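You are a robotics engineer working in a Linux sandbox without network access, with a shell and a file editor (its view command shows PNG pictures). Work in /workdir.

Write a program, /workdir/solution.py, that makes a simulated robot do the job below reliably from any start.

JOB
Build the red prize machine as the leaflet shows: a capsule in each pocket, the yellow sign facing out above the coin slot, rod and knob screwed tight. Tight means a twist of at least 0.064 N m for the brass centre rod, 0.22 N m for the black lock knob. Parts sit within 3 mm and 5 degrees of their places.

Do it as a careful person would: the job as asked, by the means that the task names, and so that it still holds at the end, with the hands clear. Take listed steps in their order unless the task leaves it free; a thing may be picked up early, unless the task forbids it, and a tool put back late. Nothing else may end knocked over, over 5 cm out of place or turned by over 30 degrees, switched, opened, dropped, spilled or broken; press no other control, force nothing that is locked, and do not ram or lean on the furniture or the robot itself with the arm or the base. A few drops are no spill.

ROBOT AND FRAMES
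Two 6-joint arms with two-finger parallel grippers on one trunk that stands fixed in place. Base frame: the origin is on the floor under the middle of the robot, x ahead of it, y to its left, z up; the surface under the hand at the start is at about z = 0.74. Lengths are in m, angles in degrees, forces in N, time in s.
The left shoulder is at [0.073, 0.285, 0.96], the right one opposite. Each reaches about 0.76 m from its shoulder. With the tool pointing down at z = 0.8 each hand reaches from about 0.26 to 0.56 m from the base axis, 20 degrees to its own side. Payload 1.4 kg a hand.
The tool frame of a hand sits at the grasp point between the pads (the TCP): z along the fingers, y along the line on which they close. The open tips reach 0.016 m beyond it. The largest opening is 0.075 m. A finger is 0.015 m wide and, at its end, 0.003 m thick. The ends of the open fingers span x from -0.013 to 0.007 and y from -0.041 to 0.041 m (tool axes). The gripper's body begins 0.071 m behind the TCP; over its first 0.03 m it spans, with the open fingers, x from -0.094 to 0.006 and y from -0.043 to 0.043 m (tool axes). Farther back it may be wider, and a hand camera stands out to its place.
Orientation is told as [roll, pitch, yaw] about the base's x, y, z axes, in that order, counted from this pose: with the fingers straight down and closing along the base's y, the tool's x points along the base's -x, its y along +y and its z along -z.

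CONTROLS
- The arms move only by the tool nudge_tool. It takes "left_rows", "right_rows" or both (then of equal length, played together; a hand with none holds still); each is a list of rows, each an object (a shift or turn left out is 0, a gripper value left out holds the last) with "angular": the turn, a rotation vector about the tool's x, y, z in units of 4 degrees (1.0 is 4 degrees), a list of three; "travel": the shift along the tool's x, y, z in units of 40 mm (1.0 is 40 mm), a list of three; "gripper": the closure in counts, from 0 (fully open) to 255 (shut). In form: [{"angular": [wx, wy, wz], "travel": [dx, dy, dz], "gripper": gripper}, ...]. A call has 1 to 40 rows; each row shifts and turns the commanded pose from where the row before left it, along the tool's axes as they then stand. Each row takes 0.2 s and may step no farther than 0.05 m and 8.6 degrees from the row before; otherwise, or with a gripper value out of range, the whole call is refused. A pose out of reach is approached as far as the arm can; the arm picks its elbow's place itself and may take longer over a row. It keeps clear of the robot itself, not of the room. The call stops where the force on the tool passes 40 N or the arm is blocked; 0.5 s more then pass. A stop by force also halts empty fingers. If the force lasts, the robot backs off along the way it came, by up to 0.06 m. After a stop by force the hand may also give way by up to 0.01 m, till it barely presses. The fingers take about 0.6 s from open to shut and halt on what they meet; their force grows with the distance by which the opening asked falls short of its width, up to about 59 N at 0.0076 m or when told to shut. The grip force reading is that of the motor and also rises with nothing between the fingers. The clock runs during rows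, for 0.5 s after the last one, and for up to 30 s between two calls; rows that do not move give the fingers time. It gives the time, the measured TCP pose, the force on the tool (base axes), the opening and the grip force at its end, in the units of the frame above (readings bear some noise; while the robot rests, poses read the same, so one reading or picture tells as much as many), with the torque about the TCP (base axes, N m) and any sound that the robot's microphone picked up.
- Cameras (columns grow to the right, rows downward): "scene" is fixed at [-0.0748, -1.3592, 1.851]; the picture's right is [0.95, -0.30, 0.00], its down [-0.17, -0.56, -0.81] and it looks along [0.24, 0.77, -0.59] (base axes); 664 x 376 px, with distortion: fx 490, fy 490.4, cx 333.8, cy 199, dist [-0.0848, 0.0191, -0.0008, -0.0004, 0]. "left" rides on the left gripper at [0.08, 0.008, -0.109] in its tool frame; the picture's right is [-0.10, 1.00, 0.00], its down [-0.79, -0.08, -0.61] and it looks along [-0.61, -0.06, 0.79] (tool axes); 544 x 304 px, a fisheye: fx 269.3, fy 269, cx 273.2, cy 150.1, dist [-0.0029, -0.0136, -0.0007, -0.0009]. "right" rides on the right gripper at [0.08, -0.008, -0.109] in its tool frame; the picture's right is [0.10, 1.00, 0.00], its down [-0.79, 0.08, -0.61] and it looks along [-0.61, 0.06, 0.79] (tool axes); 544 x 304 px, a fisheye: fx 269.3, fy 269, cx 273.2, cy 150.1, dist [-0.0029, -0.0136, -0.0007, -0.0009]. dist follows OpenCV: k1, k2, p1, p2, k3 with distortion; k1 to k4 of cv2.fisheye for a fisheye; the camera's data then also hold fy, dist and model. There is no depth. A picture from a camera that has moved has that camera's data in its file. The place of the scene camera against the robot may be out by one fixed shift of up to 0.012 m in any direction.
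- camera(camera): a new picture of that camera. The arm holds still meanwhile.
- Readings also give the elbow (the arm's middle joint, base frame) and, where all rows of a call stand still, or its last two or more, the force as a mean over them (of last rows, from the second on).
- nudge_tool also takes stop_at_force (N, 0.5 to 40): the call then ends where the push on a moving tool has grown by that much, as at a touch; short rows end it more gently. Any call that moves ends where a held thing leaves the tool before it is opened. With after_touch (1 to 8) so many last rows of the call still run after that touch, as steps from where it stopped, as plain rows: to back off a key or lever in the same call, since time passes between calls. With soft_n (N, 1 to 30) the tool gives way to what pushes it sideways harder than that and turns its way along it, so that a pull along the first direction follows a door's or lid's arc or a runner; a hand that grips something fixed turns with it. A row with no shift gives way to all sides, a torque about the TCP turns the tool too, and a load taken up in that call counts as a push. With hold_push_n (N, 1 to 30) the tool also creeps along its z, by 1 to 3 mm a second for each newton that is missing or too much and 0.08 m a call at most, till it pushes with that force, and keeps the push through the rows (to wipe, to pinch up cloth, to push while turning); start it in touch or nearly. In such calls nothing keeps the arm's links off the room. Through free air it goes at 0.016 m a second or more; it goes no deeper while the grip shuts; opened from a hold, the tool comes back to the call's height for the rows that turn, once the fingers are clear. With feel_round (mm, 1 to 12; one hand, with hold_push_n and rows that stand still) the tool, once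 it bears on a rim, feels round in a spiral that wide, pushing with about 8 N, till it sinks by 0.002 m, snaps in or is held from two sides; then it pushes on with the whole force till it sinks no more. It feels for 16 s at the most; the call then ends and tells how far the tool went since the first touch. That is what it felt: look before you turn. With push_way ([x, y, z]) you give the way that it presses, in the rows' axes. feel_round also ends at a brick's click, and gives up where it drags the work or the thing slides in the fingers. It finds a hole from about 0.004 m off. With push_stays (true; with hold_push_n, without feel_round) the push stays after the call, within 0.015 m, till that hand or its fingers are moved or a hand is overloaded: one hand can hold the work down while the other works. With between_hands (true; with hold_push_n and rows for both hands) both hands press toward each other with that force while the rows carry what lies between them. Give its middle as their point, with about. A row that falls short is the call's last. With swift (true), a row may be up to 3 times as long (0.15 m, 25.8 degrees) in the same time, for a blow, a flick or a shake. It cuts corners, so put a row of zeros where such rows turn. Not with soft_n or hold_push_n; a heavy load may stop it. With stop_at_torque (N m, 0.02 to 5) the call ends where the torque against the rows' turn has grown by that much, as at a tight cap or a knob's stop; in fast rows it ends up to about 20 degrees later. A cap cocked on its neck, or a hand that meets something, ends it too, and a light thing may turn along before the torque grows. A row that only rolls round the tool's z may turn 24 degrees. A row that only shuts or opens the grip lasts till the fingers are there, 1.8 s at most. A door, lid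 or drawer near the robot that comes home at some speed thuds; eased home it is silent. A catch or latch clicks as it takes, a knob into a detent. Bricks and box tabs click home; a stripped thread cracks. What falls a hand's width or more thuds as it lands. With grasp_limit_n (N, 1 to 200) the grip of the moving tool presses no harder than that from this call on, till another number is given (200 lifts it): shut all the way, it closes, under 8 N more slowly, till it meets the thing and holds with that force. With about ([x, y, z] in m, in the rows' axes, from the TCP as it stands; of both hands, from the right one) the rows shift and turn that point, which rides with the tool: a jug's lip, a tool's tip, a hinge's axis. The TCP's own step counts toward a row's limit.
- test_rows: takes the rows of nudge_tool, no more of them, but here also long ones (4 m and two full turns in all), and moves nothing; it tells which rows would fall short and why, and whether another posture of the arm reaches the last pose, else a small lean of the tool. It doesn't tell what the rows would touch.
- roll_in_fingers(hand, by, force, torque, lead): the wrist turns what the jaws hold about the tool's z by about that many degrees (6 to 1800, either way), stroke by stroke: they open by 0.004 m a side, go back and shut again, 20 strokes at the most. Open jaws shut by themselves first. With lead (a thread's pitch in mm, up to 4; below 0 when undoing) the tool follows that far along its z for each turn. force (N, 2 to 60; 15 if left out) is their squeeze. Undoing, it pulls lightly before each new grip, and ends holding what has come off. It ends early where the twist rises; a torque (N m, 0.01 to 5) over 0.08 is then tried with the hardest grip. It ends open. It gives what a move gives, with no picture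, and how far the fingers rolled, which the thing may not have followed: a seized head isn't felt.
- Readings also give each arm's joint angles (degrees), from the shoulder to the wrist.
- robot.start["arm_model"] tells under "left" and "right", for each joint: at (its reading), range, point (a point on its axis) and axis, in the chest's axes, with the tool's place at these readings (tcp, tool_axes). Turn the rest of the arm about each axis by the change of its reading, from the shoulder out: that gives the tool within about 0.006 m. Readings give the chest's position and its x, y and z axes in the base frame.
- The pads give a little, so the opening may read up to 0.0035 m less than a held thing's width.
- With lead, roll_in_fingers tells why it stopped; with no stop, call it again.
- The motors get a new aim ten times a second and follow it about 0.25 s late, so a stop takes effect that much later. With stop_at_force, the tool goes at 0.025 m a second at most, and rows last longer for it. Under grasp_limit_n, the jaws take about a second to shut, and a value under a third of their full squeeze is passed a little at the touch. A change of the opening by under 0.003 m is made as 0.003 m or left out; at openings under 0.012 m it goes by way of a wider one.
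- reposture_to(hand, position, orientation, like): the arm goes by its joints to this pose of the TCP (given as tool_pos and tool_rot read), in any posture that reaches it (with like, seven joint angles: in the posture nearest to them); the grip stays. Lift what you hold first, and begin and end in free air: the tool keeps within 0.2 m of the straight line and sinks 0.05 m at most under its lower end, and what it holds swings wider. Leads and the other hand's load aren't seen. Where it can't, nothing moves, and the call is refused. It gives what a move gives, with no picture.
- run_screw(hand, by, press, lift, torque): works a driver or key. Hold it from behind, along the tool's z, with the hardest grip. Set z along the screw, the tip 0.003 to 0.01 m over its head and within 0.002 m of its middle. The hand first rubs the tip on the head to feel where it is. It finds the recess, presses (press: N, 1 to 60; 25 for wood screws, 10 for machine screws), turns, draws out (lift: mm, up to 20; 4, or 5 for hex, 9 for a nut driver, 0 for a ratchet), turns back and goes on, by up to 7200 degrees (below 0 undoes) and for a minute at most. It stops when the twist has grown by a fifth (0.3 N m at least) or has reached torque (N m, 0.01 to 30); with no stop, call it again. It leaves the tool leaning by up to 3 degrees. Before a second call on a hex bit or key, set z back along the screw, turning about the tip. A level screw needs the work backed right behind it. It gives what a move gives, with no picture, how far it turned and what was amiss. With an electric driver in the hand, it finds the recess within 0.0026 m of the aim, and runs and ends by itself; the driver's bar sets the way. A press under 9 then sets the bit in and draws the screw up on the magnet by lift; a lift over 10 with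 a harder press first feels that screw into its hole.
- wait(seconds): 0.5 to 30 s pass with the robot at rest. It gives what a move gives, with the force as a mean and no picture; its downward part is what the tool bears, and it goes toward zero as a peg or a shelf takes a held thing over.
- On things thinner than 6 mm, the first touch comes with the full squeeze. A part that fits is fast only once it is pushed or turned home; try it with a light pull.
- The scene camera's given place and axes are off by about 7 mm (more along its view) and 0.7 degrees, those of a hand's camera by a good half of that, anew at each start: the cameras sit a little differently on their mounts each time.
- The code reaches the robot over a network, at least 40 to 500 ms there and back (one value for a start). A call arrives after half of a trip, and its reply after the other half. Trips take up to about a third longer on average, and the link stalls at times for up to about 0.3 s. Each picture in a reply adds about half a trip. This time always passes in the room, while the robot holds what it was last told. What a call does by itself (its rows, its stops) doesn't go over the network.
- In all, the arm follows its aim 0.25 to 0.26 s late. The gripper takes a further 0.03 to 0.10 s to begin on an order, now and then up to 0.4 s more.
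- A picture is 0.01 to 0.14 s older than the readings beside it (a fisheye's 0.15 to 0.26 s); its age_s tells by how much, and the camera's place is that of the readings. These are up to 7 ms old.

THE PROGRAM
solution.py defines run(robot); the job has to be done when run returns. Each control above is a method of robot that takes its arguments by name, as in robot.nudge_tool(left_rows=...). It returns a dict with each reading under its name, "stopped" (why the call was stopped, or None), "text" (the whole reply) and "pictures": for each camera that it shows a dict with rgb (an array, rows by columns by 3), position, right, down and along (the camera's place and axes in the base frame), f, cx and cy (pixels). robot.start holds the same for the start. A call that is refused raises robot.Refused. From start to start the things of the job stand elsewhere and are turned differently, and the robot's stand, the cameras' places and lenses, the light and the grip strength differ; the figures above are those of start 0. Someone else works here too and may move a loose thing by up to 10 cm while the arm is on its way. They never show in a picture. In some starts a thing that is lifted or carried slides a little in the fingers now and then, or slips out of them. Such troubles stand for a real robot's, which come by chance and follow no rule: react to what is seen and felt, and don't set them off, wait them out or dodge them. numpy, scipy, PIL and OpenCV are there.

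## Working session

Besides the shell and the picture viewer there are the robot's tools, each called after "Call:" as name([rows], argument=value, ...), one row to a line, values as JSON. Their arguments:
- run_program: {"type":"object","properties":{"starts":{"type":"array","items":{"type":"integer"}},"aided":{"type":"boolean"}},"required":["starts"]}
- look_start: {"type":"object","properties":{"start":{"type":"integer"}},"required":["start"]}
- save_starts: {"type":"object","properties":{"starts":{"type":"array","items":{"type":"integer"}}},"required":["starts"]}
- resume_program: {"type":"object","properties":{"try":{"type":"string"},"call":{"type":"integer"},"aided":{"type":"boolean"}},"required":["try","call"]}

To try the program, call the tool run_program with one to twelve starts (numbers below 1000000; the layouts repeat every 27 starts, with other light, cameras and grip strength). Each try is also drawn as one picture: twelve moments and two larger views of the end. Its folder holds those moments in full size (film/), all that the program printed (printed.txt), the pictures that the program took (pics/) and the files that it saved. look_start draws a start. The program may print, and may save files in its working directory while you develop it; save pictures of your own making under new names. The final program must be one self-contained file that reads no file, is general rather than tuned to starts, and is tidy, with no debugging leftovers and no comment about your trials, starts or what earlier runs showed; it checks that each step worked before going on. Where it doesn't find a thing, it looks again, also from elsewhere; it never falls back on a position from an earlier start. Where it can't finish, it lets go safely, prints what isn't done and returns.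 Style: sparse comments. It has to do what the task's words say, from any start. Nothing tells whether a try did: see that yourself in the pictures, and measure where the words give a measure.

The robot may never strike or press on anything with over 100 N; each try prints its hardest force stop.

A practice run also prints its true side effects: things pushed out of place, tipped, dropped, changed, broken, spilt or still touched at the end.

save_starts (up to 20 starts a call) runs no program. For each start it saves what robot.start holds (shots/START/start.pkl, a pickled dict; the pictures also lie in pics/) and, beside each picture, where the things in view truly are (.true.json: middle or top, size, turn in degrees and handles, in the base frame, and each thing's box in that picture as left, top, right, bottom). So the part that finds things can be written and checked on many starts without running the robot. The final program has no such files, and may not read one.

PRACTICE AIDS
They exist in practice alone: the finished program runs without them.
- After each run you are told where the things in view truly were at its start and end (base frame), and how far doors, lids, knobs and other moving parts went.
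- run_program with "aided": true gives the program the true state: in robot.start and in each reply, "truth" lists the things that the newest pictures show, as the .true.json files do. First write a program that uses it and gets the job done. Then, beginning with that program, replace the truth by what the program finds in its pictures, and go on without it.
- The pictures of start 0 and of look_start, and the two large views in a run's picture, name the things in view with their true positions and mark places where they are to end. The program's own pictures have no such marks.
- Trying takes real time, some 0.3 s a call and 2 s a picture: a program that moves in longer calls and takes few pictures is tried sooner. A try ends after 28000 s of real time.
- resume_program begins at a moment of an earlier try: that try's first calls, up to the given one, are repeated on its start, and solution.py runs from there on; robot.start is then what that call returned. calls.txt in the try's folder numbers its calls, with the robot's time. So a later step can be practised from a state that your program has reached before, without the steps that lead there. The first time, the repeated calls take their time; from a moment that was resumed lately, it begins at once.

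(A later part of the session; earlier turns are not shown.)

View /tmp/m.png

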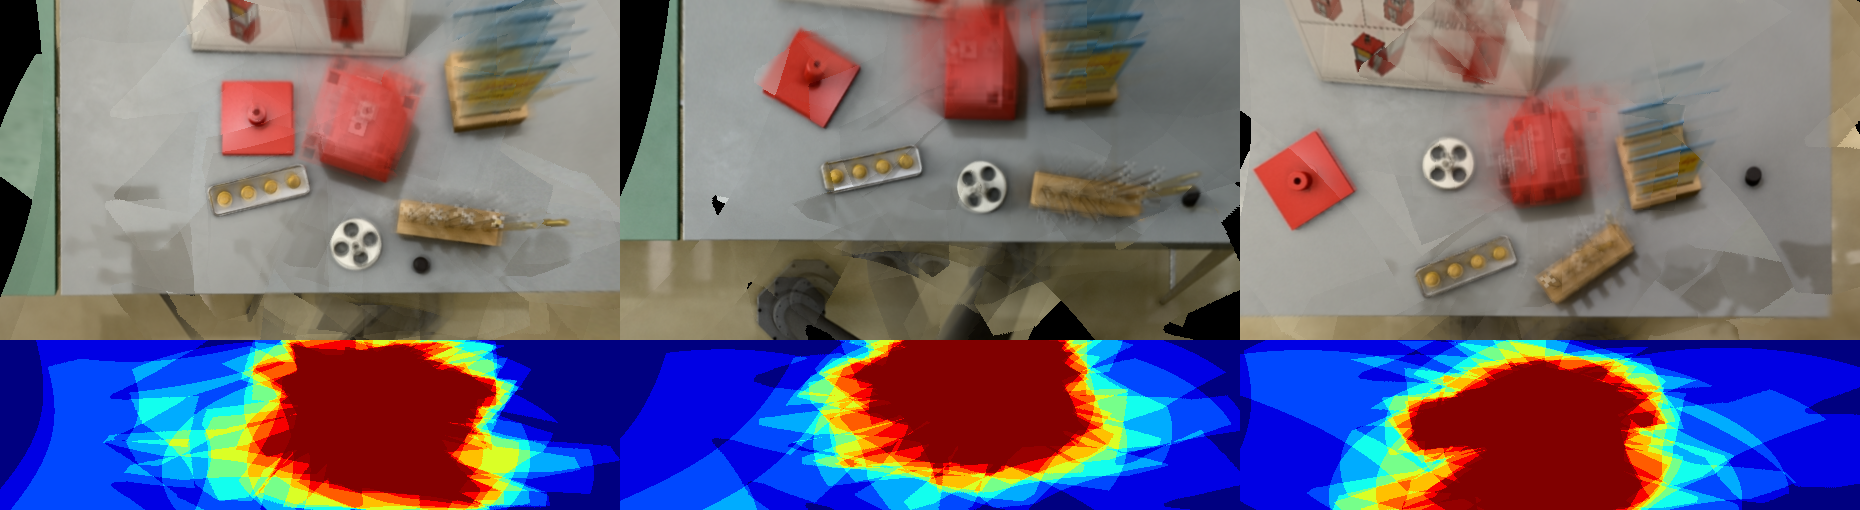

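```bash
cd /workdir && wc -l src/*.py dev/*.py && cat src/a_head.py src/b_kin.py src/c_vis.py
```

```text
   103 src/a_head.py
   134 src/b_kin.py
   344 src/c_vis.py
    33 src/c_wfind.py
    95 src/d_parts.py
   135 src/e_room.py
   277 src/f_rig.py
   277 src/h_work.py
     6 dev/build.py
  1398 dev/core.py
   104 dev/devlib.py
    11 dev/e1.py
    35 dev/e2.py
    51 dev/e3.py
    28 dev/e4.py
    98 dev/exlib.py
    19 dev/f1.py
    26 dev/f2.py
     9 dev/f3.py
    12 dev/f4.py
    52 dev/kin0.py
    23 dev/lay.py
    17 dev/lm.py
    19 dev/m1.py
    32 dev/m2.py
    30 dev/m3.py
    31 dev/m4.py
    23 dev/m5.py
    11 dev/m6.py
    16 dev/me1.py
    22 dev/me2.py
    18 dev/me3.py
    18 dev/me4.py
    53 dev/meas.py
    15 dev/mont.py
    51 dev/t1.py
    18 dev/t2.py
    11 dev/t3.py
    94 dev/vis0.py
    25 dev/x1.py
    13 dev/x10.py
    26 dev/x11.py
    10 dev/x12.py
    24 dev/x13.py
    11 dev/x14.py
    13 dev/x15.py
    41 dev/x2.py
    45 dev/x3.py
    40 dev/x4.py
    31 dev/x5.py
    19 dev/x6.py
    26 dev/x7.py
    21 dev/x8.py
    24 dev/x9.py
  4118 total
"""Builds the prize machine: wheel, capsules, rod, posts, panes, lid, knob.

Each arm is calibrated from pictures of the base. Parts are found and followed by fitting
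their edges in the hand cameras' pictures, on the table, in the fingers and on the machine.
"""
import itertools
import math
import os

os.environ.setdefault("OPENBLAS_NUM_THREADS", "1")

import cv2
import numpy as np
from scipy.sparse.csgraph import dijkstra
from scipy.spatial.transform import Rotation

DEG = math.pi / 180
TABLE = 0.74
UP = np.array([0.0, 0.0, 1.0])
HANDS = ("left", "right")


class Trouble(Exception):
    """A step did not work."""


# ---------------------------------------------------------------- poses

def frame(rot=None, pos=(0, 0, 0)):
    T = np.eye(4)
    if rot is not None:
        T[:3, :3] = rot
    T[:3, 3] = pos
    return T


def inverse(T):
    return frame(T[:3, :3].T, -T[:3, :3].T @ T[:3, 3])


def apply(T, points):
    return np.asarray(points) @ T[:3, :3].T + T[:3, 3]


def rotation(vector):
    return cv2.Rodrigues(np.array(vector, float))[0]


def rotvec(rot):
    return Rotation.from_matrix(rot).as_rotvec()


def shift(x=0.0, y=0.0, z=0.0):
    return frame(pos=(x, y, z))


def yawed(angle, pos=(0, 0, 0)):
    return frame(rotation(UP * angle), pos)


def pitched(angle):
    return frame(rotation([0, angle, 0]))


def nudged(T, twist, centre=None):
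    """T shifted by twist[:3] and turned by twist[3:] about centre, in base axes."""
    centre = T[:3, 3] if centre is None else centre
    rot = rotation(twist[3:])
    return frame(rot, centre + twist[:3] - rot @ centre) @ T


def twist_between(A, B, centre=None):
    centre = A[:3, 3] if centre is None else centre
    D = B @ inverse(A)
    return np.r_[apply(D, centre) - centre, rotvec(D[:3, :3])]


def heading(T):
    return math.atan2(T[1, 0] - T[0, 1], T[0, 0] + T[1, 1])


def lean(T):
    return math.acos(min(1.0, max(-1.0, T[2, 2])))


def wrap(angle, period=2 * math.pi):
    return (angle + period / 2) % period - period / 2


def unit(v):
    return v / (np.linalg.norm(v, axis=-1, keepdims=True) + 1e-12)


def skew(v):
    return np.array([[0, -v[2], v[1]], [v[2], 0, -v[0]], [-v[1], v[0], 0]])


def spread(*sigmas):
    """One-sigma twists (columns) from shifts in mm and turns in degrees."""
    return np.diag(np.array(sigmas, float) * np.repeat([0.001, DEG], 3))


DOWN = frame(np.diag([-1.0, 1.0, -1.0]))


# ---------------------------------------------------------------- kinematics

UPPER_ARM, FOREARM, FOREARM_RISE, WRIST = 0.264, 0.245, 0.06, 0.074
SHOULDER = np.array([0.02, 0.96])
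TCP_FROM_WRIST = np.array([0.044, 0.0, 0.1663])
JOINT_RANGE = np.radians([[-148, 173], [-88, 118], [2, 175], [-88, 88], [2, 178], [-118, 118]])
STIFFNESS = np.array([80.0, 80.0, 80.0, 10.0, 10.0, 10.0])
STICKING = np.radians([0.2, 0.5, -0.6, 0.35, 0.3, 0.3])
CAL_MEAN = np.r_[np.zeros(6), np.radians([0.4, 0.5, 0.2]), np.zeros(11)]
CAL_SIGMA = np.r_[np.radians([1.0, 0.8, 1.2, 3, 3, 4, 0.5, 0.4, 0.3]), [0.003] * 3, [0.3 * DEG] * 3,
                  0.01, 0.007, 0.004, [0.4 * DEG] * 2]


def about(axis, angles):
    i, j = (axis + 1) % 3, (axis + 2) % 3
    rot = np.zeros(np.shape(angles) + (3, 3))
    rot[..., axis, axis] = 1
    rot[..., i, i] = rot[..., j, j] = np.cos(angles)
    rot[..., j, i] = np.sin(angles)
    rot[..., i, j] = -np.sin(angles)
    return rot


class Arm:
    """One arm. Joint angles are counted as on the right arm; cal holds how the readings err:
    six joint offsets, three sags, the camera's shift and turn, the arm's shift and lean."""

    def __init__(self, name):
        self.name = name
        self.side = 1 if name == "left" else -1
        self.foot = np.array([0.06, 0.3 * self.side, 0.0])
        self.range = JOINT_RANGE.copy()
        if self.side > 0:
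            self.range[0] = -self.range[0, ::-1]
        self.cal = CAL_MEAN.copy()
        self.mounts = []
        self.joints = self.aim = self.mount = self.held = self.grasp = None
        self.opening = 0.075
        self.force, self.lag = np.zeros(3), np.zeros(6)

    def chain(self, q):
        """The tool's pose, and the places of shoulder, elbow and both wrist joints."""
        swing = about(2, q[..., 0])
        out, pitch = swing[..., 0], q[..., 1] + q[..., 2]
        shoulder = self.foot + out * SHOULDER[0] + UP * SHOULDER[1]
        elbow = shoulder + (swing @ about(1, q[..., 1]))[..., 2] * UPPER_ARM
        bend = elbow + swing @ about(1, pitch - math.pi / 2) @ [FOREARM, 0, FOREARM_RISE]
        rot = swing @ about(1, pitch + q[..., 3] - math.pi)
        wrist = bend - rot[..., 2] * WRIST
        T = np.zeros(q.shape[:-1] + (4, 4))
        T[..., :3, :3] = rot @ about(0, math.pi / 2 - q[..., 4]) @ about(2, -q[..., 5]) @ DOWN[:3, :3]
        T[..., :3, 3] = wrist + T[..., :3, :3] @ TCP_FROM_WRIST
        T[..., 3, 3] = 1
        return T, np.stack([shoulder, elbow, bend, wrist], -2)

    def forward(self, q):
        return self.chain(q)[0]

    def backward(self, T):
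        """Joint angles for poses; NaN where the arm is too short."""
        wrist = T[..., :3, 3] - T[..., :3, :3] @ TCP_FROM_WRIST - self.foot
        swing = np.arctan2(wrist[..., 1], wrist[..., 0])
        rot = about(2, -swing) @ T[..., :3, :3] @ DOWN[:3, :3]
        sway = np.arcsin(np.clip(rot[..., 1, 2], -1, 1))
        pitch = np.arctan2(rot[..., 0, 2], rot[..., 2, 2])
        roll = np.arctan2(-rot[..., 1, 0], rot[..., 1, 1])
        r = np.hypot(wrist[..., 0], wrist[..., 1]) + WRIST * np.sin(pitch) - SHOULDER[0]
        z = wrist[..., 2] + WRIST * np.cos(pitch) - SHOULDER[1]
        fore, span = math.hypot(FOREARM, FOREARM_RISE), np.hypot(r, z)
        with np.errstate(invalid="ignore"):
            fold = np.arccos((span ** 2 - UPPER_ARM ** 2 - fore ** 2) / (2 * UPPER_ARM * fore))
        lift = np.arctan2(r, z) - np.arctan2(fore * np.sin(fold), UPPER_ARM + fore * np.cos(fold))
        elbow = fold + math.atan2(FOREARM_RISE, FOREARM)
        bend = wrap(pitch + math.pi - lift - elbow)
        return np.stack([swing, lift, elbow, bend, math.pi / 2 + sway, roll], -1)

    def error(self, q, cal=None):
        cal = self.cal if cal is None else cal
        pitch = q[..., 1] + q[..., 2] + q[..., 3] - math.pi
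        error = np.zeros(q.shape) + cal[:6]
        error[..., 1] += cal[6] * np.sin(q[..., 1])
        error[..., 3] -= cal[7] * np.sin(pitch)
        error[..., 4] += cal[8] * np.cos(q[..., 4])
        return error

    def stand(self, cal=None):
        cal = self.cal if cal is None else cal
        return nudged(np.eye(4), np.r_[cal[15:], 0], self.foot + UP * SHOULDER[1])

    def tool(self, q=None, cal=None):
        """Where the tool truly is at these readings."""
        q = self.joints if q is None else q
        return self.stand(cal) @ self.forward(q + self.error(q, cal))

    def solve(self, T):
        """The readings at which the tool truly is at T."""
        q = self.backward(inverse(self.stand()) @ T)
        return q - self.error(q - self.cal[:6])

    def margin(self, q):
        """Degrees to the nearest joint stop or to the stretched elbow; negative out of reach."""
        low = np.maximum(self.range[:, 0], [-9, -9, 24 * DEG, -9, -9, -9])
        return np.nan_to_num(np.minimum(q - low, self.range[:, 1] - q).min(-1) / DEG, nan=-90.0)

    def lens(self, cal=None):
        """The camera's pose in the tool frame."""
        cal = self.cal if cal is None else cal
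        return self.mount @ frame(rotation(cal[12:15]), cal[9:12])

    def note_mount(self, mount):
        self.mounts.append(twist_between(self.mount, mount) if self.mounts else np.zeros(6))
        step = self.mounts[-1] / len(self.mounts)
        self.mount = mount if self.mount is None else nudged(self.mount, step)

    def jacobian(self, q, centre):
        """The tool's twist about centre for a radian of each joint (columns)."""
        T = self.tool(q + 1e-5 * np.eye(7, 6))
        rates = (T[:6] @ inverse(T[6]) - np.eye(4)) / 1e-5
        return np.vstack([(rates @ np.r_[centre, 1])[:, :3].T, rates[:, 2, 1], rates[:, 0, 2], rates[:, 1, 0]])

    def play(self, q, centre):
        """One-sigma twists about centre by which the hand may lie off its calibrated pose."""
        turns = self.jacobian(q, centre) * np.radians([0.1, 0.08, 0.1, 0.25, 0.25, 0.3])
        return np.hstack([turns, spread(0.4, 0.4, 0.4, 0.05, 0.05, 0.05)])

    def strain(self, q, centre, force, torque=(0, 0, 0)):
        """How far beyond q the joints must aim for the tool to exert this at centre."""
        return self.jacobian(q, centre).T @ np.r_[force, torque] / STIFFNESS

    def exerted(self, centre):
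        """The force and torque that the tool exerts at centre, from how the joints trail their aim."""
        return np.linalg.solve(self.jacobian(self.joints, centre).T, STIFFNESS * (self.aim - self.lag - self.joints))


# ---------------------------------------------------------------- shapes

def line(a, b, step=0.004):
    """Edge samples: rows of a point and the edge's direction."""
    a, b = np.array(a, float), np.array(b, float)
    n = max(2, round(np.linalg.norm(b - a) / step))
    along = (np.arange(n)[:, None] + 1) / (n + 1)
    return np.hstack([a + (b - a) * along, np.tile(unit(b - a), (n, 1))])


def outline(corners, step=0.004):
    return np.vstack([line(a, b, step) for a, b in zip(corners, corners[1:] + corners[:1])])


def rectangle(hx, hy, z, step=0.004, x=0.0, y=0.0):
    return outline([(x - hx, y - hy, z), (x + hx, y - hy, z), (x + hx, y + hy, z), (x - hx, y + hy, z)], step)


def uprights(hx, hy, z0, z1, step=0.004):
    return np.vstack([line((x, y, z0), (x, y, z1), step) for x in (-hx, hx) for y in (-hy, hy)])


def circle(radius, z, step=0.003, x=0.0, y=0.0):
    a = np.linspace(0, 2 * math.pi, max(8, round(2 * math.pi * radius / step)), endpoint=False)
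    return np.c_[x + radius * np.cos(a), y + radius * np.sin(a), z + 0 * a, -np.sin(a), np.cos(a), 0 * a]


class Box:
    def __init__(self, hx, hy, z0, z1, x=0.0, y=0.0, clear=False):
        self.centre = np.array([x, y, (z0 + z1) / 2])
        self.half = np.array([hx, hy, (z1 - z0) / 2])
        self.clear = clear

    def distance(self, points):
        d = np.abs(points - self.centre) - self.half
        return np.linalg.norm(np.maximum(d, 0), axis=-1) + np.minimum(d.max(-1), 0)

    def hides(self, eye, points, grow):
        d = points - eye
        d[np.abs(d) < 1e-9] = 1e-9
        a, b = (self.centre - self.half - grow - eye) / d, (self.centre + self.half + grow - eye) / d
        near, far = np.minimum(a, b).max(1), np.maximum(a, b).min(1)
        return (near < far) & (near < 1) & (far > 0)

    def contour(self, eye):
        return np.zeros((0, 6))

    def skin(self):
        steps = [np.linspace(-1, 1, 2 + int(h / 0.008)) for h in self.half]
        grid = np.array(list(itertools.product(*steps)))
        return self.centre + self.half * grid[(np.abs(grid) > 0.999).sum(1) > 1]


class Cylinder:
    def __init__(self, radius, z0, z1, sides=True, clear=False):
        self.radius, self.z0, self.z1, self.sides, self.clear = radius, z0, z1, sides, clear

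    def distance(self, points):
        d = np.stack([np.hypot(points[..., 0], points[..., 1]) - self.radius,
                      np.maximum(self.z0 - points[..., 2], points[..., 2] - self.z1)], -1)
        return np.linalg.norm(np.maximum(d, 0), axis=-1) + np.minimum(d.max(-1), 0)

    def hides(self, eye, points, grow):
        d = points - eye
        d[np.abs(d) < 1e-9] = 1e-9
        a, b = (d[:, :2] ** 2).sum(1), d[:, :2] @ eye[:2]
        disc = b * b - a * (eye[:2] @ eye[:2] - (self.radius + grow) ** 2)
        root = np.sqrt(np.maximum(disc, 0))
        low, high = (self.z0 - grow - eye[2]) / d[:, 2], (self.z1 + grow - eye[2]) / d[:, 2]
        near = np.maximum((-b - root) / a, np.minimum(low, high))
        far = np.minimum((-b + root) / a, np.maximum(low, high))
        return (disc > 0) & (near < far) & (near < 1) & (far > 0)

    def contour(self, eye):
        """The two lines along which the cylinder's side shows against what lies behind it."""
        away = math.hypot(eye[0], eye[1])
        if not self.sides:
            return np.zeros((0, 6))
        half = math.acos(min(1.0, self.radius / (away + 1e-9)))
        ends = [self.radius * np.array([math.cos(a), math.sin(a)])
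                for a in math.atan2(eye[1], eye[0]) + np.array([-half, half])]
        return np.vstack([line((*e, self.z0), (*e, self.z1), 0.003) for e in ends])

    def skin(self):
        levels = np.linspace(self.z0, self.z1, 2 + int((self.z1 - self.z0) / 0.02))
        return np.vstack([circle(self.radius, z, 0.014)[:, :3] for z in levels])


class Shape:
    """Edges that show in pictures, and solids that hide them and must not be hit."""

    def __init__(self, edges, solids):
        self.edges, self.solids = np.vstack(edges), solids
        self.skin = np.vstack([solid.skin() for solid in solids])
        self.middle = (self.skin.min(0) + self.skin.max(0)) / 2
        self.size = np.linalg.norm(self.skin - self.middle, axis=1).max()
        self.height = self.skin[:, 2].max()


class Body:
    def __init__(self, name, shape, pose=None):
        self.name, self.shape, self.pose = name, shape, pose
        self.seat = None

    @property
    def pos(self):
        return self.pose[:3, 3]

    @property
    def middle(self):
        return apply(self.pose, self.shape.middle)

    def distance(self, points):
        local = apply(inverse(self.pose), points)
        return np.min([solid.distance(local) for solid in self.shape.solids], axis=0)

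    def hides(self, eye, points, grow):
        back = inverse(self.pose)
        eye, points = apply(back, eye), apply(back, points)
        hidden = np.zeros(len(points), bool)
        for solid in self.shape.solids:
            if not solid.clear:
                hidden |= solid.hides(eye, points, grow)
        return hidden


# ---------------------------------------------------------------- pictures

class View:
    """A picture with its camera. Hand pictures also know the arm and what it hides."""

    def __init__(self, picture):
        self.rgb = picture["rgb"]
        self.image = cv2.GaussianBlur(self.rgb.astype(np.float32), (0, 0), 0.6)
        u, _, v = np.linalg.svd(np.array([picture["right"], picture["down"], picture["along"]]).T)
        self.pose = frame(u @ v, picture["position"])
        self.focal = np.array([picture["f"], picture["fy"]])
        self.centre = np.array([picture["cx"], picture["cy"]])
        self.dist = np.array(picture["dist"])
        self.fisheye = picture["model"] == "fisheye"
        rows, cols = np.indices(self.rgb.shape[:2])
        rim = 1.06 * self.focal[0] if self.fisheye else np.inf
        self.blind = (np.hypot(cols - self.centre[0], rows - self.centre[1]) > rim).astype(np.uint8)
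        self.arm = self.joints = None

    @property
    def eye(self):
        return self.pose[:3, 3]

    def pixels(self, local):
        r = np.hypot(local[..., 0], local[..., 1]) + 1e-12
        k = self.dist
        if self.fisheye:
            t = np.minimum(np.arctan2(r, local[..., 2]), 1.5)
            bent = t * (1 + t * t * (k[0] + t * t * (k[1] + t * t * (k[2] + t * t * k[3]))))
        else:
            t = np.minimum(r / np.maximum(local[..., 2], 1e-6), 1.5)
            bent = t * (1 + t * t * (k[0] + t * t * k[1]))
        return local[..., :2] * (bent / r)[..., None] * self.focal + self.centre

    def project(self, points):
        return self.pixels((points - self.eye) @ self.pose[:3, :3])

    def blot(self, pieces, balls, grow):
        """Marks as hidden what lies behind convex pieces and balls."""
        mask = np.zeros_like(self.blind)
        for piece in pieces:
            local = (piece - self.eye) @ self.pose[:3, :3]
            if local[:, 2].min() > 0.005:
                cv2.fillConvexPoly(mask, cv2.convexHull(self.pixels(local).round().astype(np.int32)), 1)
        for ball in balls:
            local = (ball[:3] - self.eye) @ self.pose[:3, :3]
            if local[2] > 0.005:
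                radius = 1.1 * self.focal[0] * ball[3] / np.linalg.norm(local)
                cv2.circle(mask, self.pixels(local).round().astype(int).tolist(), int(radius), 1, -1)
        self.blind |= cv2.dilate(mask, cv2.getStructuringElement(cv2.MORPH_ELLIPSE, (2 * grow + 1,) * 2))

    def shows(self, uv):
        rows, cols = self.blind.shape
        u, v = np.round(uv[..., 0]).astype(int), np.round(uv[..., 1]).astype(int)
        inside = (u > 2) & (u < cols - 3) & (v > 2) & (v < rows - 3)
        return inside & (self.blind[v.clip(0, rows - 1), u.clip(0, cols - 1)] == 0)

    def sees(self, points, bodies=(), own=None):
        seen = self.shows(self.project(points))
        rays = points - self.eye
        depth = np.linalg.norm(rays, axis=1)
        for body in bodies:
            offset = body.middle - self.eye
            if (offset @ offset - (rays @ offset / depth) ** 2).min() < (body.shape.size + 0.03) ** 2:
                seen &= ~body.hides(self.eye, points, -0.0003)
        if own is not None:
            seen &= ~own.hides(self.eye, points, -0.0003)
        return seen

    def colours(self, uv, image=None):
        grid = uv.reshape(-1, uv.shape[-2], 2).astype(np.float32)
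        out = cv2.remap(self.image if image is None else image, grid, None, cv2.INTER_CUBIC,
                        borderMode=cv2.BORDER_REPLICATE)
        return out.reshape(uv.shape[:-1] + out.shape[2:])


class Trace:
    """A body's visible edge samples in a view, each with the picture's contrast across it."""
    STEP = 0.5

    def __init__(self, view, body, others):
        self.view, self.body = view, body
        eye = apply(inverse(body.pose), view.eye)
        samples = np.vstack([body.shape.edges] + [s.contour(eye) for s in body.shape.solids])
        points, tangents = apply(body.pose, samples[:, :3]), samples[:, 3:] @ body.pose[:3, :3].T
        uv = view.project(points)
        run = view.project(points + 1e-4 * tangents) - uv
        scale = 1e-4 * view.focal[0] / np.linalg.norm(points - view.eye, axis=1)
        keep = view.sees(points, [b for b in others if b is not body], body)
        keep &= np.linalg.norm(run, axis=1) > 0.15 * scale
        self.local, self.points, self.uv, self.run = samples[keep, :3], points[keep], uv[keep], unit(run[keep])
        self.normal = self.run[:, ::-1] * [1, -1]
        self.count = int(keep.sum())
        self.slope = np.stack([((view.project(self.points + 1e-5 * axis) - self.uv) * self.normal).sum(1)
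                               for axis in np.eye(3)], 1) / 1e-5

    def motion(self, centre):
        """Pixels across each edge for a twist of the body about centre."""
        return np.hstack([self.slope, np.cross(self.points - centre, self.slope)])

    def scan(self, reach):
        offsets = np.arange(-reach - 1, reach + 1) * self.STEP
        offsets = np.r_[offsets, offsets[-1] + self.STEP]
        middle = self.uv[:, None] + offsets[None, :, None] * self.normal[:, None]
        before, on, after = (self.view.colours(middle + a * self.run[:, None]) for a in (-1, 0, 1))
        mean = (before + on + after) / 3
        across = np.linalg.norm(mean[:, 2:] - mean[:, :-2], axis=-1)
        lengthwise = np.linalg.norm(after - before, axis=-1)[:, 1:-1] / 2
        contrast = np.maximum(across - lengthwise, 0) / (1.5 + 0.015 * mean[:, 1:-1].mean(-1))
        a, b, c = across[:, :-2], across[:, 1:-1], across[:, 2:]
        self.peaks = np.zeros(across.shape, np.float32)
        self.peaks[:, 1:-1] = (b >= a) & (b > c)
        self.peaks *= contrast ** 2 / (contrast ** 2 + 4) * self.view.shows(middle[:, 1:-1])
        self.places = np.tile(offsets[1:-1], (self.count, 1))
        self.places[:, 1:-1] += np.clip(0.5 * (a - c) / np.minimum(a - 2 * b + c, -1e-6), -1, 1) * self.STEP


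def sift(peaks, motion, rng, draws=600):
    """Cross-entropy search for the unit-normal step that lays most samples on edges."""
    count, dof = motion.shape
    reach = peaks.shape[1] // 2
    rows = np.arange(count)[:, None] * peaks.shape[1]
    mean, root = np.zeros(dof), np.eye(dof)
    motion = (motion / Trace.STEP).astype(np.float32)
    for _ in range(14):
        blur = max(1.2, 0.3 * float(np.sqrt(((motion @ root) ** 2).sum(1).mean())))
        kernel = np.exp(-0.5 * (np.arange(-int(3 * blur), int(3 * blur) + 1) / blur) ** 2)
        field = 1 - np.exp(-1.5 * cv2.filter2D(peaks, -1, kernel[None], borderType=cv2.BORDER_CONSTANT))
        field[:, [0, -1]] = 0
        steps = mean + rng.standard_normal((draws, dof)) @ root.T
        index = (motion @ steps.T.astype(np.float32) + reach + 0.5).clip(0, 2 * reach).astype(np.int32)
        score = field.ravel()[rows + index].sum(0) - 0.4 * (steps ** 2).sum(1)
        best = steps[np.argsort(-score)[:draws // 12]]
        mean = best.mean(0)
        root = np.linalg.cholesky(0.8 * np.cov(best.T).reshape(dof, dof) + 0.2 * root @ root.T)
        if blur == 1.2 and np.sqrt(((motion @ root) ** 2).sum(1).mean()) < 1.5:
            break
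    return mean


def pull(peaks, places, moved, width):
    """For each sample: how far its edge is, and how surely it has one."""
    gap = places - moved[:, None]
    weight = peaks * np.exp(-0.5 * (gap / width) ** 2)
    total = weight.sum(1)
    return (weight * gap).sum(1) / (total + 1e-9), total / (total + 0.15)


class Fit:
    """Moves cameras and bodies, each within its one-sigma twists, till the edges match.

    free maps a view or a body to its twists about its eye or middle. Bodies that are
    seen but not free stand still and so hold the cameras."""
    NOISE = 0.9

    def __init__(self, views, bodies, free, others=(), seed=0):
        self.views, self.bodies = views, bodies
        self.others = list(dict.fromkeys(list(bodies) + list(others)))
        self.items = {}
        dof = 0
        for item, twists in free.items():
            twists = twists[:, np.abs(twists).sum(0) > 0]
            if twists.shape[1] > 6:
                twists = np.linalg.cholesky(twists @ twists.T)
            centre = (item.eye if isinstance(item, View) else item.middle).copy()
            self.items[item] = (slice(dof, dof + twists.shape[1]), twists, centre, item.pose.copy())
            dof += twists.shape[1]
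        self.state = np.zeros(dof)
        self.cov = np.eye(dof)
        self.traces = []
        rng = np.random.default_rng(seed)
        for search in (True, False):
            self.round(rng if search else None)

    def round(self, rng):
        self.traces = [t for t in (Trace(v, b, self.others) for v in self.views for b in self.bodies) if t.count > 2]
        if not self.traces:
            return
        motion = np.vstack([self.motion(trace) for trace in self.traces])
        reach = 8 if rng is None else int(np.clip(3 * np.linalg.norm(motion, axis=1).max() + 2, 4, 45) / Trace.STEP)
        for trace in self.traces:
            trace.scan(reach)
        peaks, places = (np.vstack([getattr(t, name) for t in self.traces]) for name in ("peaks", "places"))
        step = np.zeros(len(self.state))
        if rng is not None and len(step):
            some = slice(None, None, 1 + len(peaks) // 500)
            step = sift(peaks[some], motion[some], rng)
        for width in (1.2, 0.9, 0.7, 0.6, 0.5, 0.5):
            gap, sure = pull(peaks, places, motion @ step, width)
            weighted = motion.T * sure / self.NOISE ** 2
            self.cov = np.linalg.inv(weighted @ motion + np.eye(len(step)))
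            step = step + self.cov @ (weighted @ gap - self.state - step)
        self.state += step
        for item, (span, twists, centre, start) in self.items.items():
            item.pose = nudged(start, twists @ self.state[span], centre)
        ends = np.cumsum([t.count for t in self.traces])[:-1]
        for trace, s, g in zip(self.traces, np.split(sure, ends), np.split(gap, ends)):
            trace.sure, trace.gap = s, g

    def motion(self, trace):
        rows = np.zeros((trace.count, len(self.state)))
        for item, sign in ((trace.body, 1), (trace.view, -1)):
            if item in self.items:
                span, twists, centre, _ = self.items[item]
                rows[:, span] = sign * trace.motion(centre + (twists @ self.state[span])[:3]) @ twists
        return rows

    def support(self, body, view=None):
        """The share of the body's visible samples that lie on an edge, and how many these are."""
        sure = [t.sure for t in self.traces if t.body is body and view in (None, t.view)]
        sure = np.concatenate(sure) if sure else np.zeros(1)
        return float(sure.mean() / 0.85), float(sure.sum() / 0.85)

    def undo(self):
        for item, (_, _, _, start) in self.items.items():
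            item.pose = start
```

```bash
cd /workdir && cat src/c_wfind.py src/d_parts.py src/e_room.py
```

```text
# ---------------------------------------------------------------- searching pictures

def redness(rgb):
    r, g, b = np.moveaxis(rgb, -1, 0)
    return np.clip(((r - np.maximum(g, b)) / (r + 25) - 0.22) / 0.15, 0, 1) * (g - b < 0.45 * (r - b))


def table_grid(step, x=(0.18, 0.86), y=(-0.62, 0.62)):
    xs, ys = np.meshgrid(np.arange(*x, step), np.arange(*y, step), indexing="ij")
    return np.stack([xs, ys, np.full(xs.shape, TABLE)], -1)


def red_boxes(view, half, height, spots):
    """Poses, best first, at which a box on one of the spots fills a red patch of the picture."""
    red = np.where(view.blind, 0.4, redness(view.image)).astype(np.float32)
    tops = view.project(spots + UP * height)
    spots = spots[view.shows(tops) & (view.colours(tops[None], cv2.blur(red, (15, 15)))[0] > 0.5)]
    corners = np.array(list(itertools.product((-half, 0, half), (-half, 0, half), (0, height))))
    scored = []
    for spot, angle in itertools.product(spots, np.arange(0, 90, 6) * DEG):
        pose = yawed(angle, spot)
        uv = view.project(apply(pose, corners))
        low = np.maximum(uv.min(0).astype(int), 0)
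        patch = red[low[1]:int(uv[:, 1].max()) + 1:2, low[0]:int(uv[:, 0].max()) + 1:2]
        mask = cv2.fillConvexPoly(np.zeros(patch.shape, np.uint8), cv2.convexHull(((uv - low) * 4).astype(np.int32)), 1, shift=3)
        scored.append((float((patch[mask > 0] - 0.4).sum()), pose))
    best = []
    for score, pose in sorted(scored, key=lambda entry: -entry[0]):
        if score > 50 and all(np.linalg.norm(pose[:3, 3] - other[:3, 3]) > 0.08 for other in best):
            best.append(pose)
    return best


# ---------------------------------------------------------------- the kit (origins at the foot, z up)

DECK, DRIVE_TOP, CORNER, POCKET = 0.092, 0.102, 0.057, 0.03
QUARTERS = np.arange(4) * math.pi / 2
CORNERS = [(x, y) for x in (-CORNER, CORNER) for y in (-CORNER, CORNER)]


def grooved(z):
    side = [(-7, -7), (-2.2, -7), (-2.2, -3.7), (2.2, -3.7), (2.2, -7)]
    return outline([tuple(apply(yawed(a), (x / 1000, y / 1000, z))) for a in QUARTERS for x, y in side], 0.002)


def block(hx, hy, height):
    return Shape([rectangle(hx, hy, height), rectangle(hx, hy, 0, 0.008)], [Box(hx, hy, 0, height)])


BASE = Shape([rectangle(0.07, 0.07, DECK), rectangle(0.07, 0.07, 0.002, 0.006), uprights(0.07, 0.07, 0, DECK, 0.006),
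              rectangle(0.0112, 0.0112, DRIVE_TOP, 0.003), circle(0.004, DRIVE_TOP)]
             + [rectangle(0.0077, 0.0077, DECK, 0.003, x, y) for x, y in CORNERS],
             [Box(0.07, 0.07, 0, DECK), Box(0.011, 0.011, DECK, DRIVE_TOP),
              Box(0.034, 0.002, 0.002, 0.087, y=-0.072), Box(0.025, 0.011, 0.04, 0.07, y=-0.081)])
WHEEL = Shape([circle(0.0493, 0.014), circle(0.0493, 0, 0.006), circle(0.012, 0.036), circle(0.0065, 0.036, 0.002)]
              + [circle(0.015, 0.014, 0.003, POCKET * math.cos(a), POCKET * math.sin(a)) for a in QUARTERS],
              [Cylinder(0.049, 0, 0.014, sides=False), Cylinder(0.012, 0.014, 0.036)])
CAPSULE = Shape([circle(0.014, 0.001, 0.002), circle(0.014, 0.0075, 0.002)],
                [Cylinder(0.014, 0, 0.0075), Cylinder(0.014, 0.0075, 0.024, clear=True),
                 Cylinder(0.009, 0.024, 0.033, sides=False, clear=True)])
ROD = Shape([circle(0.0058, 0.12, 0.002), circle(0.0037, 0.133, 0.002), circle(0.0058, 0.008, 0.002)],
            [Cylinder(0.004, 0, 0.008), Cylinder(0.0059, 0.008, 0.12), Cylinder(0.004, 0.12, 0.133)])
POST = Shape([grooved(0.124), uprights(0.0069, 0.0069, 0, 0.124), rectangle(0.0069, 0.0069, 0, 0.002)],
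             [Box(0.0069, 0.0069, 0, 0.1234)])
PANE_EDGES = [rectangle(0.053, 0.0015, 0.1), rectangle(0.053, 0.0015, 0.094), uprights(0.053, 0.0015, 0, 0.1, 0.008),
              line((-0.053, 0, 0), (0.053, 0, 0))]
PANE_SOLIDS = [Box(0.053, 0.0015, 0.094, 0.1), Box(0.053, 0.0015, 0, 0.094, clear=True)]
PANE = Shape(PANE_EDGES, PANE_SOLIDS)
SIGN = Shape(PANE_EDGES + [outline([(x, -0.0017, z) for x, z in
                                    ((-0.0425, 0.046), (0.0425, 0.046), (0.0425, 0.087), (-0.0425, 0.087))])],
             PANE_SOLIDS + [Box(0.042, 0.0002, 0.0465, 0.0865, y=-0.0015)])
LID = Shape([rectangle(0.07, 0.07, 0.0098), rectangle(0.07, 0.07, 0), circle(0.0166, 0.0275), circle(0.0064, 0.028, 0.002)],
            [Box(0.07, 0.07, 0, 0.0098), Cylinder(0.0168, 0.0098, 0.0275)])
KNOB = Shape([circle(0.015, 0, 0.002), circle(0.015, 0.016), circle(0.0132, 0.0185, 0.002)],
             [Cylinder(0.015, 0, 0.016), Cylinder(0.0132, 0.016, 0.0185, sides=False)])
POST_RACK, PANE_RACK, TRAY = block(0.096, 0.03, 0.035), block(0.0663, 0.071, 0.022), block(0.099, 0.0285, 0.011)


# ---------------------------------------------------------------- the robot's bulk

FINGER = np.array([[16, 8, 3], [9, 11, 5], [2, 14, 7], [-6, 20, 9], [-14, 27, 11], [-22, 34, 14], [-31, 42, 17],
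                   [-42, 56, 22], [-52, 80, 26], [-58, 94, 29], [-71, 94, 29]]) / 1000
HAND_BALLS = np.array([(x, y, -86, 19) for x in (-80, -56, -32, -8) for y in (-28, 0, 28)]
                      + [(-44, 0, -120, 38), (-44, 0, -150, 38), (4, 0, -122, 16), (28, 0, -122, 16),
                         (54, 0, -120, 16), (84, 0, -118, 24)]) / 1000
STAND = Body("stand", Shape([np.zeros((0, 6))], [Box(0.15, 0.42, 0.6, 0.92, x=-0.02), Box(0.06, 0.08, 0.9, 1.6, x=-0.04)]),
             np.eye(4))


def finger_pieces(opening):
    """Convex pieces of both fingers and of the slide that bears them, in the tool frame."""
    pieces = []
    for side in (-1, 1):
        rings = [[(x, side * (opening / 2 + y), z) for x in (0.006, -reach) for y in (0, thick)]
                 for z, reach, thick in FINGER]
        pieces += [np.array(a + b) for a, b in zip(rings, rings[1:])]
    for y in np.linspace(-0.066, 0.044, 6):
        pieces.append(np.array(list(itertools.product((0.008, -0.094), (y, y + 0.022), (-0.06, -0.1)))))
    return pieces


def finger_points(opening):
    return np.array([(x, side * (opening / 2 + y), z, 0) for side in (-1, 1) for z, reach, thick in FINGER
                     for x in np.linspace(0.006, -reach, 2 + int(reach / 0.011)) for y in (0, thick)])


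def carried(T, balls):
    """Balls given in the tool frame, at each of the tool poses T."""
    points = balls[:, :3] @ np.swapaxes(T[..., :3, :3], -1, -2) + T[..., None, :3, 3]
    return np.concatenate([points, np.broadcast_to(balls[:, 3:], points.shape[:-1] + (1,))], -1)


def link_balls(arm, q):
    shoulder, elbow, bend, wrist = np.moveaxis(arm.chain(q)[1], -2, 0)
    points = [shoulder + (elbow - shoulder) * t for t in (0.5, 0.75, 1)]
    points += [elbow + (bend - elbow) * t for t in (0.2, 0.4, 0.6, 0.8, 1)] + [wrist]
    points = np.stack(points, -2)
    return np.concatenate([points, np.full(points.shape[:-1] + (1,), 0.048)], -1)


def rough_balls(arm, q, opening):
    """A coarse hull of the whole arm, for keeping the arms apart."""
    fingers = [(x, side * (opening / 2 + y), z, r) for side in (-1, 1) for x, y, z, r in
               ((-0.003, 0.002, 0.005, 0.012), (-0.012, 0.006, -0.02, 0.02), (-0.02, 0.012, -0.05, 0.028),
                (-0.065, 0.012, -0.06, 0.028))]
    return np.concatenate([carried(arm.tool(q), np.vstack([fingers, HAND_BALLS])), link_balls(arm, q)], -2)


# ---------------------------------------------------------------- free space

class Room:
    """What stands on the table, and ways for the arms between it."""

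    def __init__(self, arms):
        self.arms = arms
        self.bodies = []
        self.floor, self.wall = TABLE + 0.145, 0.66
        self.rng = np.random.default_rng(1)

    def other(self, arm):
        return next(a for a in self.arms if a is not arm)

    def standing(self, but=()):
        held = [arm.held for arm in self.arms]
        return [b for b in self.bodies if b not in held and b not in but]

    def gaps(self, balls, bodies, far=0.06):
        """For each row of balls, the least distance to the bodies."""
        flat = balls.reshape(-1, 4)
        gaps = np.full(len(flat), far)
        for body in bodies:
            offset = flat[:, :3] - body.middle
            near = np.flatnonzero(np.einsum("ij,ij->i", offset, offset) < (body.shape.size + gaps + flat[:, 3]) ** 2)
            if len(near):
                gaps[near] = np.minimum(gaps[near], body.distance(flat[near, :3]) - flat[near, 3])
        return gaps.reshape(balls.shape[:-1]).min(-1)

    def clearance(self, arm, q, opening=None, but=(), loaded=True, alone=False):
        """The room left round the arm, with what it holds, at each row of joint readings."""
        q = np.atleast_2d(q)
        opening = arm.opening if opening is None else opening
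        hand = [finger_points(opening), HAND_BALLS]
        if loaded and arm.held:
            skin = apply(arm.grasp, arm.held.shape.skin)
            hand.append(np.c_[skin, np.zeros(len(skin))])
        balls = np.concatenate([carried(arm.tool(q), np.vstack(hand)), link_balls(arm, q)[:, 3:]], 1)
        room = np.minimum(self.gaps(balls, self.standing(but) + [STAND]), (balls[..., 2] - balls[..., 3]).min(1) - self.floor)
        room = np.minimum(room, (self.wall + 0.3 * (balls[..., 2] - TABLE) - balls[..., 0] - balls[..., 3]).min(1))
        shoulder, elbow = np.moveaxis(arm.chain(q)[1][:, :2, None], 1, 0)
        offsets, bone = balls[:, :-6, :3] - shoulder, unit(elbow - shoulder)
        offsets = offsets - bone * (offsets * bone).sum(-1, keepdims=True).clip(-0.03, UPPER_ARM)
        room = np.minimum(room, (np.linalg.norm(offsets, axis=-1) - balls[:, :-6, 3]).min(1) - 0.05)
        other = self.other(arm)
        if not alone:
            mine, theirs = rough_balls(arm, q, opening), rough_balls(other, other.joints, other.opening)
            if loaded and arm.held:
                mine = np.concatenate([mine, carried(arm.tool(q), hand[2][::4])], 1)
            squares = (mine[..., :3] ** 2).sum(-1)[..., None] + (theirs[:, :3] ** 2).sum(1) - 2 * mine[..., :3] @ theirs[:, :3].T
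            apart = np.sqrt(np.maximum(squares, 0)) - mine[..., 3:] - theirs[:, 3]
            room = np.minimum(room, apart.min((1, 2)) - 0.02)
            if other.held:
                room = np.minimum(room, self.gaps(balls, [other.held]))
        return room

    def between(self, arm, a, b, step=0.012):
        return np.linspace(a, b, 2 + int(self.effort(a, b) / step))

    @staticmethod
    def effort(a, b):
        return np.linalg.norm((b - a) * [0.45, 0.4, 0.35, 0.22, 0.2, 0.1], axis=-1)

    def passable(self, arm, a, b, wanted):
        """Whether the straight way in joint space is free; wanted(q) is the room asked for."""
        way = self.between(arm, a, b)[1:-1]
        for some in (way[2::5], np.delete(way, np.s_[2::5], 0)):
            if len(some) and (self.clearance(arm, some) < wanted(some)).any():
                return False
        return True

    def route(self, arm, goal, room=0.02):
        """Joint readings to pass through on a free way to goal, or None."""
        ends = np.array([arm.joints, goal])
        tight = np.minimum(self.clearance(arm, ends), room) - 0.002

        def wanted(q):
            return np.minimum((tight + 0.25 * self.effort(q[:, None], ends)).min(1), room)

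        if self.passable(arm, *ends, wanted):
            return ends
        tools = arm.tool(ends)
        nodes = [arm.solve(shift(z=z) @ T @ shift(z=-back)) for T in tools for z in (0, 0.03, 0.07, 0.12) for back in (0, 0.04)]
        blend = self.rng.uniform(-0.1, 1.1, (120, 1))
        nodes += list(ends[0] + (ends[1] - ends[0]) * blend + [0, -0.15, -0.15, 0, 0, 0]
                      + self.rng.normal(0, 1, (120, 6)) * [0.25, 0.25, 0.25, 0.3, 0.2, 0.3])
        nodes = np.array(nodes)
        nodes = nodes[arm.margin(nodes) > 3]
        nodes = np.vstack([ends, nodes[self.clearance(arm, nodes) > wanted(nodes)][:70]])
        cost = self.effort(nodes[:, None], nodes[None]) + 0.03
        checked = {(0, 1): False}
        cost[0, 1] = cost[1, 0] = np.inf
        while len(checked) < 250:
            before = dijkstra(cost, indices=0, return_predecessors=True)[1]
            if before[1] < 0:
                return None
            chain = [1]
            while chain[-1]:
                chain.append(before[chain[-1]])
            for a, b in zip(chain, chain[1:]):
                key = (min(a, b), max(a, b))
                if key not in checked:
                    checked[key] = self.passable(arm, nodes[a], nodes[b], wanted)
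                if not checked[key]:
                    cost[a, b] = cost[b, a] = np.inf
                    break
            else:
                return nodes[chain[::-1]]
        return None

    def outlooks(self, arm, target, distance, elevation, count=2500):
        """Joint readings from which the camera has target above the fingers, and the camera's poses."""
        draw = self.rng.uniform
        rays = about(2, draw(-math.pi, math.pi, count)) @ about(1, math.pi / 2 + draw(*elevation, count) * DEG)
        cameras = np.tile(np.eye(4), (count, 1, 1))
        cameras[:, :3, :3] = rays @ about(2, draw(-math.pi, math.pi, count)) @ about(0, -draw(13, 18, count) * DEG)
        cameras[:, :3, 3] = target - rays[..., 2] * draw(*distance, (count, 1))
        q = arm.solve(cameras @ inverse(arm.lens()))
        good = arm.margin(q) > 6
        return q[good], cameras[good]

    def exposed(self, arm, eye, points, but=()):
        """The share of points that neither the things nor the other arm hide from eye."""
        other = self.other(arm)
        balls = rough_balls(other, other.joints, other.opening)
        rays, offsets = points - eye, balls[:, :3] - eye
        along = unit(rays) @ offsets.T
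        hidden = (((offsets ** 2).sum(1) - along ** 2 < balls[:, 3] ** 2) & (along > 0)
                  & (along < np.linalg.norm(rays, axis=1)[:, None])).any(1)
        for body in self.standing(but):
            if np.linalg.norm(body.middle - points.mean(0)) < 0.3:
                hidden |= body.hides(eye, points, -0.0005)
        return 1 - hidden.mean()
```

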